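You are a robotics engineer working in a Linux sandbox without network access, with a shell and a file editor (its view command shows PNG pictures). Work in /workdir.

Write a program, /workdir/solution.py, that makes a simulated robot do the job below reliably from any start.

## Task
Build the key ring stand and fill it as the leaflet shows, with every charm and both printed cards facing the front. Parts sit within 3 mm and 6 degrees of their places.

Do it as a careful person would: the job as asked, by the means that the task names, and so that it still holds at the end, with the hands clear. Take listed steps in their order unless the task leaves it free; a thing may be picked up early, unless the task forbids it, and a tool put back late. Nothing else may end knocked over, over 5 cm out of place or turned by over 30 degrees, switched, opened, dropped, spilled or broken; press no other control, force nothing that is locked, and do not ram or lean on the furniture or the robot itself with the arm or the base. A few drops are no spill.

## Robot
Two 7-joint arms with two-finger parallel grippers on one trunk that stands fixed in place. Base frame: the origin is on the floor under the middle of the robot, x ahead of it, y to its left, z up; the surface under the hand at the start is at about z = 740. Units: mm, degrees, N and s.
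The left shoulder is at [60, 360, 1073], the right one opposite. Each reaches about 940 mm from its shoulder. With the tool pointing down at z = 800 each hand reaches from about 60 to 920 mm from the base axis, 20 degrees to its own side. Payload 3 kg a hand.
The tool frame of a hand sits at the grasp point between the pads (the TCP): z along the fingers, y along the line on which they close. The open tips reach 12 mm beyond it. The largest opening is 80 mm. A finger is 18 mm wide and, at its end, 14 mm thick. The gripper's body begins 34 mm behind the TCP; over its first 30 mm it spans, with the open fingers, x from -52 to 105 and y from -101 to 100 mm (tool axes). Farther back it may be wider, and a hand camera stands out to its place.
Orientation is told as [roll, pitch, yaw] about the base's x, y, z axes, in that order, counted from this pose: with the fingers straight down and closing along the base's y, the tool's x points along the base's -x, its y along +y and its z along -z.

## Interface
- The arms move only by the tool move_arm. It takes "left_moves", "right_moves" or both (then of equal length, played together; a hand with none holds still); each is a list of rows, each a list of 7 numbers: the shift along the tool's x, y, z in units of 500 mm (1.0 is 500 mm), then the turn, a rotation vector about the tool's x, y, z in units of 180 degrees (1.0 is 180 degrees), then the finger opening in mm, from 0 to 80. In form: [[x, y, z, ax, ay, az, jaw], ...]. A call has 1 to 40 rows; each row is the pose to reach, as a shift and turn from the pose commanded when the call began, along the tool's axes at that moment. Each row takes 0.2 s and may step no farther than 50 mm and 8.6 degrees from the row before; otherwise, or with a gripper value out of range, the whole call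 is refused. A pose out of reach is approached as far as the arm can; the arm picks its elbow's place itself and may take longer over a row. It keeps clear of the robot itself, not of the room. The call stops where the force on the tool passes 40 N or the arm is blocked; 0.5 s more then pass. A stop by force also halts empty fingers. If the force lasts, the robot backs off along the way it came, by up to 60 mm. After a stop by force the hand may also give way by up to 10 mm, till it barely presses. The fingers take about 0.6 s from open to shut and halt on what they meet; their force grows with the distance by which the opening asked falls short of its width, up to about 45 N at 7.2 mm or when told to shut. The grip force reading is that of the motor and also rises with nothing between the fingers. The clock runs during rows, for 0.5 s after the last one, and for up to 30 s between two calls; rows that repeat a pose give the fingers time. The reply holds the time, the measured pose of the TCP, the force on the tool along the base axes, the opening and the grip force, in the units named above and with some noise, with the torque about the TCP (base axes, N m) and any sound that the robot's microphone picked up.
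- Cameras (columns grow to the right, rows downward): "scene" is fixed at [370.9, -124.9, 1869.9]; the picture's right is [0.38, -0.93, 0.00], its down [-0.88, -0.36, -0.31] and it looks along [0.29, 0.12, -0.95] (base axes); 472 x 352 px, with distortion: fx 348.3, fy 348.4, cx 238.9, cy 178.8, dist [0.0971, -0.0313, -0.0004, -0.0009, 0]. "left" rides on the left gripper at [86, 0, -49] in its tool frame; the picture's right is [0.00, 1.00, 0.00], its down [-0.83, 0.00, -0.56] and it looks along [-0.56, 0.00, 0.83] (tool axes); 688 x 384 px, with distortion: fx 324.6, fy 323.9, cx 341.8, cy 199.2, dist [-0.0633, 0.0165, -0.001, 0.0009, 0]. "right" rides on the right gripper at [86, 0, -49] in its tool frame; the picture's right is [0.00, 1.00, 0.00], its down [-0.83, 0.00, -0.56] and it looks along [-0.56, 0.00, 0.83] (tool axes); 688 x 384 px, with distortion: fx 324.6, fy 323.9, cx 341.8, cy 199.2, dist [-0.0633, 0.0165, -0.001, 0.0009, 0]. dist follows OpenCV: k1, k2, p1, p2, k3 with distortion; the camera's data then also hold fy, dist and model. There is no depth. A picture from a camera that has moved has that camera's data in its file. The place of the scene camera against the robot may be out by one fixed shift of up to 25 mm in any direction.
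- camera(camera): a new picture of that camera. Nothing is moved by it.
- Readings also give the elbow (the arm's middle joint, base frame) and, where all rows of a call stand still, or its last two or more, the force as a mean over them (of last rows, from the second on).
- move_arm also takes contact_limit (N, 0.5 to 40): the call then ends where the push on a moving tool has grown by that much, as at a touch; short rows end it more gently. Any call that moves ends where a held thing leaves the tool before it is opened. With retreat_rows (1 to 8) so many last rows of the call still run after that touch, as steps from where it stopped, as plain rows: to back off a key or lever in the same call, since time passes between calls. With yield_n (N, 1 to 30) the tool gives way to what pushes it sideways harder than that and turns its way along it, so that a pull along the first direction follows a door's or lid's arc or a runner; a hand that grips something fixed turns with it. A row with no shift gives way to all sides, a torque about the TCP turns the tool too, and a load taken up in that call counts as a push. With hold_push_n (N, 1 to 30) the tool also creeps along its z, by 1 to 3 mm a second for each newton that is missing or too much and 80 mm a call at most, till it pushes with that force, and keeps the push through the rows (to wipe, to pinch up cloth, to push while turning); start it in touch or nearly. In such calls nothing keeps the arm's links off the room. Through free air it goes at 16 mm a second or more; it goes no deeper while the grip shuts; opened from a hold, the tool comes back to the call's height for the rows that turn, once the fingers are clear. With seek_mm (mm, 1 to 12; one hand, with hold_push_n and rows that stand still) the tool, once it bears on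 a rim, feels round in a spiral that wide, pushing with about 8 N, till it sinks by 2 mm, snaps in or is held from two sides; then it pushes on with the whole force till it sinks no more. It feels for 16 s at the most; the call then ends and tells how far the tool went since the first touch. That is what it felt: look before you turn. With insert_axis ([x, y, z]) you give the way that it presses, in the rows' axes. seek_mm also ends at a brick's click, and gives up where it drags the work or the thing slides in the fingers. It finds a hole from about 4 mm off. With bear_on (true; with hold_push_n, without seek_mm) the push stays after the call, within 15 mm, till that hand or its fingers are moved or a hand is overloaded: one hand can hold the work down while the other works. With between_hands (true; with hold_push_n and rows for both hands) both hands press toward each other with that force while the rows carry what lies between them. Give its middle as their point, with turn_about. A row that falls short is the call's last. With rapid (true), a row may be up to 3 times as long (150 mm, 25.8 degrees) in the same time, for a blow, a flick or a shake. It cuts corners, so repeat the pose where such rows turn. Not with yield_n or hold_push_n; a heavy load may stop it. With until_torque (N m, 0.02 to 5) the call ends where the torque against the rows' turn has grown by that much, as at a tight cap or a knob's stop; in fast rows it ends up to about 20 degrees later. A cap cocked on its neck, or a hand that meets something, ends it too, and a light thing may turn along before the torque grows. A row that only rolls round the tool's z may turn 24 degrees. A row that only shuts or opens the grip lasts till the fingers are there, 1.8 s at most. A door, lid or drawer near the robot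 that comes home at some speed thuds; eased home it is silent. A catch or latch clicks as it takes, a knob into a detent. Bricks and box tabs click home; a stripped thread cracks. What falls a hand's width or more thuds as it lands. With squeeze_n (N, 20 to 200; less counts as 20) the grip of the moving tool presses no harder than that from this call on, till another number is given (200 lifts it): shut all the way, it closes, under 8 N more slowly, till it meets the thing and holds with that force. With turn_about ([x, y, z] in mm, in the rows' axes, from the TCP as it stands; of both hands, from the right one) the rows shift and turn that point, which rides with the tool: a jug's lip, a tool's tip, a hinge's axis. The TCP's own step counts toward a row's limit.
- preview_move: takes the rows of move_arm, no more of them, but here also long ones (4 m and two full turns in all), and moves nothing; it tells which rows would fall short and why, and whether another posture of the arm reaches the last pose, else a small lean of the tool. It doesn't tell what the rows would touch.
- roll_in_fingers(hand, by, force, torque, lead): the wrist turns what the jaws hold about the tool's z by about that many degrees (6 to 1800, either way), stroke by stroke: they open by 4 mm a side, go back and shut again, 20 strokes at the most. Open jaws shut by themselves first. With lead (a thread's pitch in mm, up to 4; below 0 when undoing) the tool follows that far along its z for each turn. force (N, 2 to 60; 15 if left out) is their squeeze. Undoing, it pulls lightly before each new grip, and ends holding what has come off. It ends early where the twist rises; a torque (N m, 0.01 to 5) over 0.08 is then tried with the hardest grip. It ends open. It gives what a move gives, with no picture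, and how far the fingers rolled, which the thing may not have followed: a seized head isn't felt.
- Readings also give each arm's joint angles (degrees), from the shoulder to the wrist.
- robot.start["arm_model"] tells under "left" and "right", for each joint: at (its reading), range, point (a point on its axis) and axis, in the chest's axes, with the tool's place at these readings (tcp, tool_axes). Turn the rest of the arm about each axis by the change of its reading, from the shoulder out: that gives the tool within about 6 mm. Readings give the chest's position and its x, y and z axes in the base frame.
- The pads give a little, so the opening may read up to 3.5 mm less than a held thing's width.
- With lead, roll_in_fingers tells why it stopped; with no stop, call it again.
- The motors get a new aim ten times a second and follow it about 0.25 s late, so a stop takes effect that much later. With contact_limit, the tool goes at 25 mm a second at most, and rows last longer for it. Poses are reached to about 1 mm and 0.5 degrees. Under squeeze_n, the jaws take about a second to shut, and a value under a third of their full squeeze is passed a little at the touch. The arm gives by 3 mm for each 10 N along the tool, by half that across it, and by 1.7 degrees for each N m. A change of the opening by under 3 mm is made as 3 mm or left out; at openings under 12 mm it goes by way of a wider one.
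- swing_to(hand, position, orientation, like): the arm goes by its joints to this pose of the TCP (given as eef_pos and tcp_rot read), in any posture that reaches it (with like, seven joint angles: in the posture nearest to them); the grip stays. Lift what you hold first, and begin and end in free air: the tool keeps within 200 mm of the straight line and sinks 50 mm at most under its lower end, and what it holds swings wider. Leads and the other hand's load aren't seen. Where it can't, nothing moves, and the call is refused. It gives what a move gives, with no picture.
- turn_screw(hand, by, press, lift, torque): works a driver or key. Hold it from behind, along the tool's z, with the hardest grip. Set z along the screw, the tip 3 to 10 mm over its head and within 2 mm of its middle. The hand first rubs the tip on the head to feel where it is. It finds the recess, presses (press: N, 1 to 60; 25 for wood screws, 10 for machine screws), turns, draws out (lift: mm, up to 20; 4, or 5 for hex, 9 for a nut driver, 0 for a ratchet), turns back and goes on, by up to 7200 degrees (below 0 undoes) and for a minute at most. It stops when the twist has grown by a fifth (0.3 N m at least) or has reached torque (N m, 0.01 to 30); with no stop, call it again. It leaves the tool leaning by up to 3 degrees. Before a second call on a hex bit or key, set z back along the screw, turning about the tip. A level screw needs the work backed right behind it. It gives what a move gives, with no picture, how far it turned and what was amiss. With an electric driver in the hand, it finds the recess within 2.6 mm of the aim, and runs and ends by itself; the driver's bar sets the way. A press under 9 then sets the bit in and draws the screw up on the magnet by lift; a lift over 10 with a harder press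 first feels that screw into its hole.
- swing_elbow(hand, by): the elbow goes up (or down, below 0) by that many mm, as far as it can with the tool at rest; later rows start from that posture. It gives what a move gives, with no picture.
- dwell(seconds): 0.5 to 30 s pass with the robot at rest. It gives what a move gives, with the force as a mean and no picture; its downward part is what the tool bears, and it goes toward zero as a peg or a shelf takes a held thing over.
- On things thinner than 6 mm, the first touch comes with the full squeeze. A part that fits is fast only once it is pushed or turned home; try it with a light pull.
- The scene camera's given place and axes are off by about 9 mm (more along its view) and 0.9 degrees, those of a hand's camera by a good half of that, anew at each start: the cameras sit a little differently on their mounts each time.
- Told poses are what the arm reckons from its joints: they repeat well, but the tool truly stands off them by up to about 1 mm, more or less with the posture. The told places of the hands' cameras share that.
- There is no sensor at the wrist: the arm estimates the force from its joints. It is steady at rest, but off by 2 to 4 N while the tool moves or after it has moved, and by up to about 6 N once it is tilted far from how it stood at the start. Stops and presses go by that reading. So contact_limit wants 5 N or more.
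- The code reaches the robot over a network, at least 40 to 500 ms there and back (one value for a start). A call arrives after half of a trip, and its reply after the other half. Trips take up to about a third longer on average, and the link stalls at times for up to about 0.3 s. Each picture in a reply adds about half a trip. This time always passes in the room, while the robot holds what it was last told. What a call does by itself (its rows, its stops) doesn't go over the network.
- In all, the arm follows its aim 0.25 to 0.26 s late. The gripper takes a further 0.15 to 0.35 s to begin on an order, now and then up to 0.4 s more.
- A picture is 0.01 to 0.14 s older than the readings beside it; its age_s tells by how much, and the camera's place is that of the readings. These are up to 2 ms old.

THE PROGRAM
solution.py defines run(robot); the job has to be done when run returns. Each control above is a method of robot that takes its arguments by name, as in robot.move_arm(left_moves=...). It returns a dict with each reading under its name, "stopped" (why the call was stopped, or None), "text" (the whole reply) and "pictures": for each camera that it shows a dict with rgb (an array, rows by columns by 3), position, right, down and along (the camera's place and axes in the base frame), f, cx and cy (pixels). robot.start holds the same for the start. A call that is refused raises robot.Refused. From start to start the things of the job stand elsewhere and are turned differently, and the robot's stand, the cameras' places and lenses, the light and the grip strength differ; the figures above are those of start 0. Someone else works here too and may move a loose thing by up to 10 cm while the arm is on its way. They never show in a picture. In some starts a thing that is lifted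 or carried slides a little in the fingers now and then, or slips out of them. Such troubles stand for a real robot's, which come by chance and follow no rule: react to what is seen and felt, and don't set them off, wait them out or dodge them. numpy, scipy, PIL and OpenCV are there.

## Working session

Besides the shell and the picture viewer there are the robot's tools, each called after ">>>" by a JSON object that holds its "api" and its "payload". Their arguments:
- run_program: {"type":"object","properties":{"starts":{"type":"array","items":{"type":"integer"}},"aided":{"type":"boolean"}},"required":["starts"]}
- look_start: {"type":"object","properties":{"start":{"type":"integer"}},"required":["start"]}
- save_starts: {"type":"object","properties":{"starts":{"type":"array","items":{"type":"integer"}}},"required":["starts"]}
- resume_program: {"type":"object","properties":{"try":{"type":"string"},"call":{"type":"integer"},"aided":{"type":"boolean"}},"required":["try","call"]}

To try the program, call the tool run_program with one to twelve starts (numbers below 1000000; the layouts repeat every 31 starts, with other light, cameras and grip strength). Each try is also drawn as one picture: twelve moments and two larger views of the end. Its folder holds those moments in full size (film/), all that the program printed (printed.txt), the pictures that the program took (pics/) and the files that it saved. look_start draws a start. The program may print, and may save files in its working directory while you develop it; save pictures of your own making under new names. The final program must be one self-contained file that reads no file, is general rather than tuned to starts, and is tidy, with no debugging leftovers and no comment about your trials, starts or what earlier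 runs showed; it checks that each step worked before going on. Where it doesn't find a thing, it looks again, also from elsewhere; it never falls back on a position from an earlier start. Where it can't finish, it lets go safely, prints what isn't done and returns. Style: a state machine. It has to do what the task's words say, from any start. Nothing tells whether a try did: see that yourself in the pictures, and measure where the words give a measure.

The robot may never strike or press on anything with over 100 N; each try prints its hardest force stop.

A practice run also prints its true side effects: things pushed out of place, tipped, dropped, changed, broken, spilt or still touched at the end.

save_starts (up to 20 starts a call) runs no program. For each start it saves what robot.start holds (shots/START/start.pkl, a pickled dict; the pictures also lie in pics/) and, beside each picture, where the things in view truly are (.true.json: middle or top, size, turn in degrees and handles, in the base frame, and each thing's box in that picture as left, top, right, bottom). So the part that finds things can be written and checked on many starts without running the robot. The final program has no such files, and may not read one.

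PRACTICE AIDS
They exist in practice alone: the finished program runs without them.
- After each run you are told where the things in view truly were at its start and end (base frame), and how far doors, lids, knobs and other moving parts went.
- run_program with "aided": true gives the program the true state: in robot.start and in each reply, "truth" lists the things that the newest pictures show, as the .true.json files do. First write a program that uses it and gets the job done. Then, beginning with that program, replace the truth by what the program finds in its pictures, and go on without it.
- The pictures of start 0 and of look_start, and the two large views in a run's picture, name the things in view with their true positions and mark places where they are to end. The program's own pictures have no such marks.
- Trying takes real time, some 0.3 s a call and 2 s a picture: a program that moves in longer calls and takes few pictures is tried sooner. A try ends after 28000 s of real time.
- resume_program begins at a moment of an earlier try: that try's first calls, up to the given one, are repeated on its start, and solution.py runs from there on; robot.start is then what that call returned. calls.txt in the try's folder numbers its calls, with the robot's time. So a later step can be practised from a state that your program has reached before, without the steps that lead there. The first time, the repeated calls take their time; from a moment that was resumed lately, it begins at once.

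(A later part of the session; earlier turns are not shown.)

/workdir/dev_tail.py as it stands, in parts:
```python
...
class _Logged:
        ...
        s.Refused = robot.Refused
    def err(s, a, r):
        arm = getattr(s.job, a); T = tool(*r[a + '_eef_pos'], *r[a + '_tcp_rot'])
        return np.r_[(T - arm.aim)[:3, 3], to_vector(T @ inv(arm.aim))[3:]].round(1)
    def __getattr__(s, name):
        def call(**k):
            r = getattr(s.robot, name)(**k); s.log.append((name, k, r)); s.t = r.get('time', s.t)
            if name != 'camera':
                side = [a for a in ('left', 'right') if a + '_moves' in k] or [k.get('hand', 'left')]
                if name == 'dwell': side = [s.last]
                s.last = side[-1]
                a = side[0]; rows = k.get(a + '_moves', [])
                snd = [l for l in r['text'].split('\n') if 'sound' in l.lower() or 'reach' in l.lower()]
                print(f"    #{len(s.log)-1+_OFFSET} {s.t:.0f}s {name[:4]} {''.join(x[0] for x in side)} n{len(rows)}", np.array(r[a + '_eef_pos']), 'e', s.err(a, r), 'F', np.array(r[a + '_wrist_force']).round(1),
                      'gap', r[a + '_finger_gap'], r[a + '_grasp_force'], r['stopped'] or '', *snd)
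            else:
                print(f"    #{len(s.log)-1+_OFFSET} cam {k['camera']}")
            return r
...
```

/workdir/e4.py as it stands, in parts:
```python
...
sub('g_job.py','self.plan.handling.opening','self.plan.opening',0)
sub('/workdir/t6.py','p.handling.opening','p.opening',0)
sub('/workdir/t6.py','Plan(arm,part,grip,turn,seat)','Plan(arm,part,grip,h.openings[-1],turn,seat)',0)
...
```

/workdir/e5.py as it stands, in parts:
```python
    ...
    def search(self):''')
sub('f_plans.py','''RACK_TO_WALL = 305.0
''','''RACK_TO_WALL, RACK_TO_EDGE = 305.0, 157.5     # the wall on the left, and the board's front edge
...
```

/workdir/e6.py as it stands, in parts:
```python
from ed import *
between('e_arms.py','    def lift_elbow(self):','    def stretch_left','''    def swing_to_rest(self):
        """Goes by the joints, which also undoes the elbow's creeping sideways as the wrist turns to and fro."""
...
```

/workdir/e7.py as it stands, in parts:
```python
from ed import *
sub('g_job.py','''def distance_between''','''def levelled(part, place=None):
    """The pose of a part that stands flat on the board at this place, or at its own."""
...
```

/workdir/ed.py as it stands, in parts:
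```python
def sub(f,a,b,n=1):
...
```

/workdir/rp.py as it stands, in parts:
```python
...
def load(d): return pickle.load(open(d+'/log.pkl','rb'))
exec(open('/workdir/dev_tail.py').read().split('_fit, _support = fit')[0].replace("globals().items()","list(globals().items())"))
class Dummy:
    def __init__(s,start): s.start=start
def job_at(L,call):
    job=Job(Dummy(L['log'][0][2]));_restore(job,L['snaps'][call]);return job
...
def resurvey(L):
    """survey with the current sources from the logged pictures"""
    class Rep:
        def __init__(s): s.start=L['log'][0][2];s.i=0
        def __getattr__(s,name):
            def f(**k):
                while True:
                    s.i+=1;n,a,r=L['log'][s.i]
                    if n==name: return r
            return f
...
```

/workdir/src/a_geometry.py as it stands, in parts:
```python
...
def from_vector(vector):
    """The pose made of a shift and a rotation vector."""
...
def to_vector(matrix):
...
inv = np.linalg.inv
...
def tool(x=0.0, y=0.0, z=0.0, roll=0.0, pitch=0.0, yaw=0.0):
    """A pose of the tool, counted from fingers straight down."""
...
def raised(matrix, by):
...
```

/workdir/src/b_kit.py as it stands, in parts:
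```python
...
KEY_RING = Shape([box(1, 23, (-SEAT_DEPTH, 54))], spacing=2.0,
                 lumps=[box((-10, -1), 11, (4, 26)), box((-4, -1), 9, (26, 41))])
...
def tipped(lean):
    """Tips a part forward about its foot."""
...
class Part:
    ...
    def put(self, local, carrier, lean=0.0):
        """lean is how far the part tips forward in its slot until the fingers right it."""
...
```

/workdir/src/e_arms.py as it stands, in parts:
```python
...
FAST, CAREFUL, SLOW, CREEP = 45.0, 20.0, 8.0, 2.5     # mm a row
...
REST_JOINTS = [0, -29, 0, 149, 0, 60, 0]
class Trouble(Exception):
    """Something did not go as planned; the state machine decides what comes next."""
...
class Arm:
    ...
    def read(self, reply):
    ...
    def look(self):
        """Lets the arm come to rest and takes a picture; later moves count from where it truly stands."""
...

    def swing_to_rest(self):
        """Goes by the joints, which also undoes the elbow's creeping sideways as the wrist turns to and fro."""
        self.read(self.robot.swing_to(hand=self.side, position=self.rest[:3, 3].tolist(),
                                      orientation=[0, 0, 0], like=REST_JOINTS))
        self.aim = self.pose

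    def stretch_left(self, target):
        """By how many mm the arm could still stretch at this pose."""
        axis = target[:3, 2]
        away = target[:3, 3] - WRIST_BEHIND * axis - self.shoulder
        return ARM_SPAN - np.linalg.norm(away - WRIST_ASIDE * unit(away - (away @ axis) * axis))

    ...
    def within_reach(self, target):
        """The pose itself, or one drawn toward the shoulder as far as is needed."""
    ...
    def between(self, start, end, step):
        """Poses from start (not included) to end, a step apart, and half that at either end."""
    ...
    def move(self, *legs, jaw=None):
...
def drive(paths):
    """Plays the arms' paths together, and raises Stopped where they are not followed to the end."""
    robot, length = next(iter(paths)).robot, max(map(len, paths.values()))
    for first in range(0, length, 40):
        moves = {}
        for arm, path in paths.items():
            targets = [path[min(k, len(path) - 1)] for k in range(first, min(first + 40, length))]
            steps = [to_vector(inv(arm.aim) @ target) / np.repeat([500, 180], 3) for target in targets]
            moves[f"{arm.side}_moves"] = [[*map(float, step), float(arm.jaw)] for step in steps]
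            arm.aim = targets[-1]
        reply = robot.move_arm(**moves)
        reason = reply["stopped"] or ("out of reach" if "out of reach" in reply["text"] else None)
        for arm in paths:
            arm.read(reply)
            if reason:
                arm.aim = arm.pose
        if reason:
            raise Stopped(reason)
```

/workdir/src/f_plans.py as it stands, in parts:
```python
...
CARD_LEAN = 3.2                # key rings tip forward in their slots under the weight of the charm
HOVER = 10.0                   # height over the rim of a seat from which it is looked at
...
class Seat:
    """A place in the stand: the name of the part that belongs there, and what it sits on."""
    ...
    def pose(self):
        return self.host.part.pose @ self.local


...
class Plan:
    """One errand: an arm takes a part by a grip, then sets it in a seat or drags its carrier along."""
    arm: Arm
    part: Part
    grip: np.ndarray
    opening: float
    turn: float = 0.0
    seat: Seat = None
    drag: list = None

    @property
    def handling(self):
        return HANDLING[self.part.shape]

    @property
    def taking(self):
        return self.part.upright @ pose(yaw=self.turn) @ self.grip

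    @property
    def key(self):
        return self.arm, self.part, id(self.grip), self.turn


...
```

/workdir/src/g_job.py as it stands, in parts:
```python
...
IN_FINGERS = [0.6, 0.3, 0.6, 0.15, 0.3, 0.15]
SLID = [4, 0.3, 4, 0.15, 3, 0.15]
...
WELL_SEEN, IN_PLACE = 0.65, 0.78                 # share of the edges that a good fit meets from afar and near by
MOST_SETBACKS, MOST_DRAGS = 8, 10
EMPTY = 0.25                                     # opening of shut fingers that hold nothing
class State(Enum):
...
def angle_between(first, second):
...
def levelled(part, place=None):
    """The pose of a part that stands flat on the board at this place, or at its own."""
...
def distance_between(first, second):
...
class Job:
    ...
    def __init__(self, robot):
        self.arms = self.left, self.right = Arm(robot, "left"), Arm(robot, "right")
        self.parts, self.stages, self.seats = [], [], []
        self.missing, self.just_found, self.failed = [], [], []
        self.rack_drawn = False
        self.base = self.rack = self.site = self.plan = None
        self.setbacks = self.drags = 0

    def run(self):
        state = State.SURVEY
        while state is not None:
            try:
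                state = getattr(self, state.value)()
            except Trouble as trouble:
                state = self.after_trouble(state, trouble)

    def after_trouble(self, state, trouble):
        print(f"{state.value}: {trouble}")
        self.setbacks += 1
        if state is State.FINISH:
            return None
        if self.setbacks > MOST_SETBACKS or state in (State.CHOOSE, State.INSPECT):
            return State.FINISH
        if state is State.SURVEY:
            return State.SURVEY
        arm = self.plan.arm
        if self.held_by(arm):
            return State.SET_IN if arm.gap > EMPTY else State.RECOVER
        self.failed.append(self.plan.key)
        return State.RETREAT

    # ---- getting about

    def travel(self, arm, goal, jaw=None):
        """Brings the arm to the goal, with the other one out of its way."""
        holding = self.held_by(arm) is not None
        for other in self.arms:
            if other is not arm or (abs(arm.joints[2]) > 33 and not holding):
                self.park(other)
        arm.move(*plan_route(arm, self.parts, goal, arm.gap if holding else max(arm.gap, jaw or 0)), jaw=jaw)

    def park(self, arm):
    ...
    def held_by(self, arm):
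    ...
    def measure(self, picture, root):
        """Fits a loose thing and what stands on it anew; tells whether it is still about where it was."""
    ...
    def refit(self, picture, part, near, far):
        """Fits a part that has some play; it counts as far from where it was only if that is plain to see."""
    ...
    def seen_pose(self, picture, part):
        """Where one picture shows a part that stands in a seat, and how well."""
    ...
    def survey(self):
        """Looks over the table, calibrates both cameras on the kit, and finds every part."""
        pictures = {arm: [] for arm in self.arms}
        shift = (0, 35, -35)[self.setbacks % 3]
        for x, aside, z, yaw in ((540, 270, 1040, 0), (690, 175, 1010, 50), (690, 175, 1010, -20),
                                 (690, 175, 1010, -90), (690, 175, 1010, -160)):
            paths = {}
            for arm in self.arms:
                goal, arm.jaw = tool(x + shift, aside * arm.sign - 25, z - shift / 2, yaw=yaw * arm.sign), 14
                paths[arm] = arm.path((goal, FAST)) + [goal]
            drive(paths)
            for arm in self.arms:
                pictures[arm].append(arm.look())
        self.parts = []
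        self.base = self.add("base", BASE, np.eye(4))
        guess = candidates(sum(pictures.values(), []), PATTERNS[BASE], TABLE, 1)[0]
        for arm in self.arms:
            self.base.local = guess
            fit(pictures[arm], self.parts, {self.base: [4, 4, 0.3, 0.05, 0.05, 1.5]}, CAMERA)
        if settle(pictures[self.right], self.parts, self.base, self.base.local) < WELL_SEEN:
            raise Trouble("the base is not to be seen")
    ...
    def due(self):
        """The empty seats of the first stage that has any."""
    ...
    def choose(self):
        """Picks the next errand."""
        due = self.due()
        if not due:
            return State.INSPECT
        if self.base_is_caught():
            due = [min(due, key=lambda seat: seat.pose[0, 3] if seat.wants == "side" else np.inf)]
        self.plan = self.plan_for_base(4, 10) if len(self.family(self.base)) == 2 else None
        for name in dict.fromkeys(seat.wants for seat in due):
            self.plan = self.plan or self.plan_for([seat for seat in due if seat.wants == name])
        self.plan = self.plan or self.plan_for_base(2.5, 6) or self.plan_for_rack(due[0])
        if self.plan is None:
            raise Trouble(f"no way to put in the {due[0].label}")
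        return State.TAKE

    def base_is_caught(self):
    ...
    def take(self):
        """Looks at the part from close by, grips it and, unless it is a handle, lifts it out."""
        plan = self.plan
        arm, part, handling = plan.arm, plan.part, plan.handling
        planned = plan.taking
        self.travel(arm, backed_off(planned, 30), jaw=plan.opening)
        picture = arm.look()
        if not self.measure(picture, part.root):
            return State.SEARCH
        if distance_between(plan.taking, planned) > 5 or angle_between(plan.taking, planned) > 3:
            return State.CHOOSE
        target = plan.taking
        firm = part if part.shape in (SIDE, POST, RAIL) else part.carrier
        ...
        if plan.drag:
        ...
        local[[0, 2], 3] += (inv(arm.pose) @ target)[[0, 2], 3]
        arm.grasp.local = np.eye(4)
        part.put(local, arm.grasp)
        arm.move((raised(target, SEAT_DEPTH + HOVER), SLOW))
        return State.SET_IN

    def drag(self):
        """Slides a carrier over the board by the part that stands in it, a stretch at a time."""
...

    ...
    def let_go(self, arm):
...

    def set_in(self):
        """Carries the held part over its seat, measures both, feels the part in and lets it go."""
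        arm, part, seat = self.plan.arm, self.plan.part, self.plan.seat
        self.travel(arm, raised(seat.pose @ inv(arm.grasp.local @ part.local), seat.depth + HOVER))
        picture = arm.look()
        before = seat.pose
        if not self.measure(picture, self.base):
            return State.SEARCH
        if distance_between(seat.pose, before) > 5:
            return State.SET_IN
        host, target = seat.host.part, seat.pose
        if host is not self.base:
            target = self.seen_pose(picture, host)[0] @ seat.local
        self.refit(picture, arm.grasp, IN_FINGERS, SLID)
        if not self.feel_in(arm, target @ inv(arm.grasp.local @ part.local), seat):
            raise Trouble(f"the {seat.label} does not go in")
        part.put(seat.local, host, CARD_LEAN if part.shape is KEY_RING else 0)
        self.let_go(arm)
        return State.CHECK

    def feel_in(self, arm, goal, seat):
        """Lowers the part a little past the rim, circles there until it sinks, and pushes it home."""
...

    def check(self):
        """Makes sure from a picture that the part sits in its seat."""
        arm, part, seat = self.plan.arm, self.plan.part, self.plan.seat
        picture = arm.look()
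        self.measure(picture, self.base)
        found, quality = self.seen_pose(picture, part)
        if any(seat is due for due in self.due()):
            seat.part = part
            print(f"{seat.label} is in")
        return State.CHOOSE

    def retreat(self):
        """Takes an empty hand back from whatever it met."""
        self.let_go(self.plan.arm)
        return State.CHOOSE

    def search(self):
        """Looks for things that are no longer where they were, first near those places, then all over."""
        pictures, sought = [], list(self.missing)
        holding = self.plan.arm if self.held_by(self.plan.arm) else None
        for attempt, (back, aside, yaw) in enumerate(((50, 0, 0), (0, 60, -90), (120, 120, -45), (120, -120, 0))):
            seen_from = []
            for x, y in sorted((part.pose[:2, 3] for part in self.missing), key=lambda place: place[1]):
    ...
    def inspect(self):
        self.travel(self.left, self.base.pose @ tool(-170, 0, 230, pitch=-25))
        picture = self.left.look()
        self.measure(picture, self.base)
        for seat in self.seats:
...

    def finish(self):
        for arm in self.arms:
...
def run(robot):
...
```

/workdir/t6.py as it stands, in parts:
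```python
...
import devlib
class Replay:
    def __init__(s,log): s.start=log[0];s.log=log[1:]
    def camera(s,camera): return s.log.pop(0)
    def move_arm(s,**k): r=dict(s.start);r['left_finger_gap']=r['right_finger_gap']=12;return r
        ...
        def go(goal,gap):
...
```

```bash
cd /workdir && cat > e8.py <<'E'
from ed import *
sub('f_plans.py','''        return self.host.part.pose @ self.local
''','''        return self.local if self.host is None else self.host.part.pose @ self.local
''')
sub('f_plans.py','''    drag: list = None
''','''    drag: list = None
    origin: Seat = None        # where the part was taken from
    attempts: int = 0
''')
sub('g_job.py','''        arm.grasp.local = np.eye(4)
        part.put(local, arm.grasp)
''','''        arm.grasp.local = np.eye(4)
        plan.origin = self.place_of(part)
        part.put(local, arm.grasp)
''')
sub('g_job.py','''    def drag(self):''','''    def place_of(self, part):
        """A seat that stands for the place where a part is now."""
        label = f"{part.name} in its former place"
        if part.carrier is None:
            return Seat(label, part.name, levelled(part))
        return Seat(label, part.name, part.local @ tipped(-part.lean), Seat(label, "", None, part=part.carrier))

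    def drag(self):''')
between('g_job.py','    def set_in(self):','    def feel_in(','''    def set_in(self):
        """Carries the held part over its seat, measures both, feels the part in and lets it go."""
        arm, part, seat = self.plan.arm, self.plan.part, self.plan.seat
        host, before = seat.host and seat.host.part, seat.pose
        self.travel(arm, raised(seat.pose @ inv(arm.grasp.local @ part.local), seat.depth + HOVER))
        picture = arm.look()
        if host and not self.measure(picture, host.root):
            return State.SEARCH
        if distance_between(seat.pose, before) > 5:
            return State.SET_IN
        target = self.seen_pose(picture, host)[0] @ seat.local if host and host.carrier else seat.pose
        self.refit(picture, arm.grasp, IN_FINGERS, SLID)
        if not self.feel_in(arm, target @ inv(arm.grasp.local @ part.local), seat):
            raise Trouble(f"the {seat.label} does not go in")
        part.put(seat.local, host, CARD_LEAN if part.shape is KEY_RING else 0)
        self.let_go(arm)
        return State.CHECK

''')
between('g_job.py','    def check(self):','    def retreat(','''    def check(self):
        """Makes sure from a picture, and from the front if that leaves a doubt, that the part sits in its seat."""
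        arm, part, seat = self.plan.arm, self.plan.part, self.plan.seat
        if seat is self.plan.origin:
            return State.CHOOSE
        if not (self.sits(arm.look(), part) or self.sits(self.front_view(arm), part)):
            return State.RECOVER
        if any(seat is due for due in self.due()):
            seat.part = part
            print(f"{seat.label} is in")
        return State.CHOOSE

    def front_view(self, arm):
        self.travel(arm, arm.within_reach(levelled(self.base) @ tool(-170, 0, 230, pitch=-25)))
        return arm.look()

    def sits(self, picture, part):
        self.measure(picture, self.base)
        found, quality = self.seen_pose(picture, part)
        return quality > 0.4 and distance_between(found, part.pose) < 4 and angle_between(found, part.pose) < 7

''')
between('g_job.py','    def run(self):','    # ---- getting about','''    def run(self):
        state = State.SURVEY
        while state is not None:
            try:
                state = getattr(self, state.value)()
            except (Trouble, self.refusal) as trouble:
                state = self.after_trouble(state, trouble)

    def after_trouble(self, state, trouble):
        """A held part gets a second try and is then put back; an empty hand draws back and plans anew."""
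        print(f"{state.value}: {trouble}")
        self.setbacks += 1
        if state is State.FINISH:
            return None
        if state is State.SURVEY:
            return State.SURVEY if self.setbacks < 4 else State.FINISH
        if state in (State.CHOOSE, State.INSPECT, State.RECOVER):
            return State.FINISH
        plan = self.plan
        if state is State.CHECK:
            return State.CHECK if self.setbacks <= MOST_SETBACKS else State.FINISH
        if not self.held_by(plan.arm):
            self.failed.append(plan.key)
            return State.CHOOSE if state is State.RETREAT else State.RETREAT
        if plan.arm.gap < EMPTY:
            return State.RECOVER
        plan.attempts += 1
        if plan.attempts == 2:
            self.failed.append(plan.key)
            plan.seat = plan.origin
        return State.SET_IN if plan.attempts < 5 else State.FINISH

''')
sub('g_job.py','''        self.parts, self.stages, self.seats = [], [], []
''','''        self.refusal = robot.Refused
        self.parts, self.stages, self.seats = [], [], []
''')
sub('g_job.py','''            return State.INSPECT
        if self.base_is_caught():''','''            return State.INSPECT
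        if self.setbacks > MOST_SETBACKS:
            return State.FINISH
        if self.base_is_caught():''')
sub('g_job.py','MOST_SETBACKS, MOST_DRAGS = 8, 10','MOST_SETBACKS, MOST_DRAGS = 12, 10')
sub('g_job.py','''        self.travel(self.left, self.base.pose @ tool(-170, 0, 230, pitch=-25))
        picture = self.left.look()
''','''        picture = self.front_view(self.left)
''')
sub('g_job.py','''        for arm in self.arms:
            self.park(arm)
''','''        for arm in self.arms:
            part = self.held_by(arm)
            if part:
                self.set_down(arm, part)
            self.park(arm)
''')
sub('g_job.py','''    def finish(self):''','''    def set_down(self, arm, part):
        """Lowers a part that will go in nowhere until it touches at its former place, and lets it go."""
        origin = self.plan.origin
        touching = raised(origin.pose @ inv(arm.grasp.local @ part.local), origin.depth if origin.host else 0)
        self.travel(arm, raised(touching, HOVER))
        arm.move((touching, CREEP))
        self.parts.remove(part)
        self.let_go(arm)

    def finish(self):''')
between('e_arms.py','    def swing_to_rest(self):','    def stretch_left','''    def swing_to_rest(self):
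        """Goes by the joints, which also undoes the elbow's creeping sideways as the wrist turns to and fro."""
        try:
            self.read(self.robot.swing_to(hand=self.side, position=self.rest[:3, 3].tolist(),
                                          orientation=[0, 0, 0], like=REST_JOINTS))
            self.aim = self.pose
        except self.robot.Refused:
            self.move((self.rest, FAST))

''')
between('e_arms.py','        moves = {}','        if reason:\n            raise','''        moves, ends = {}, {}
        for arm, path in paths.items():
            targets = [path[min(k, len(path) - 1)] for k in range(first, min(first + 40, length))]
            steps = [to_vector(inv(arm.aim) @ target) / np.repeat([500, 180], 3) for target in targets]
            moves[f"{arm.side}_moves"] = [[*map(float, step), float(arm.jaw)] for step in steps]
            ends[arm] = targets[-1]
        reply = robot.move_arm(**moves)
        reason = reply["stopped"] or ("out of reach" if "out of reach" in reply["text"] else None)
        for arm in paths:
            arm.read(reply)
            arm.aim = arm.pose if reason else ends[arm]
''')
sub('/workdir/dev_tail.py','''T = tool(*r[a + '_eef_pos'], *r[a + '_tcp_rot'])
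        return np.r_[(T - arm.aim)[:3, 3], to_vector(T @ inv(arm.aim))[3:]].round(1)''','''T = tool(*r[a + '_eef_pos'], *r[a + '_tcp_rot']); aim = arm.aim
        if rows: aim = aim @ from_vector(np.array(rows[-1][:6]) * np.repeat([500, 180], 3))
        return np.r_[(T - aim)[:3, 3], to_vector(T @ inv(aim))[3:]].round(1)''')
sub('/workdir/dev_tail.py','def err(s, a, r):','def err(s, a, r, rows):')
sub('/workdir/dev_tail.py','s.err(a, r)','s.err(a, r, rows)')
sub('/workdir/rp.py','''class Dummy:
''','''class Dummy:
    Refused=KeyError
''')
sub('/workdir/rp.py','''    class Rep:
''','''    class Rep:
        Refused=KeyError
''')
sub('/workdir/t6.py','''class Replay:
''','''class Replay:
    Refused=KeyError
''')
E
python e8.py; python t15.py 0 19; python mk.py
```

```text
0
  drag right base [-2.  0. 40.  0.  0.] [n1 top839 r9 m118] 50 to [660.  -5.] 0 clear 11 0.6s
  ops 25 worst room/margin [1.76 4.48]
19
  drag right base [-2.  0. 40.  0.  0.] [n1 top839 r9 m234] 4 to [675. -62.] 90 clear 52 0.0s
  drag right base [-2.  0. 40.  0.  0.] [n1 top839 r9 m199] 30 to [660. -55.] 0 clear 9 0.3s
  ops 27 worst room/margin [1.76 4.61]
```

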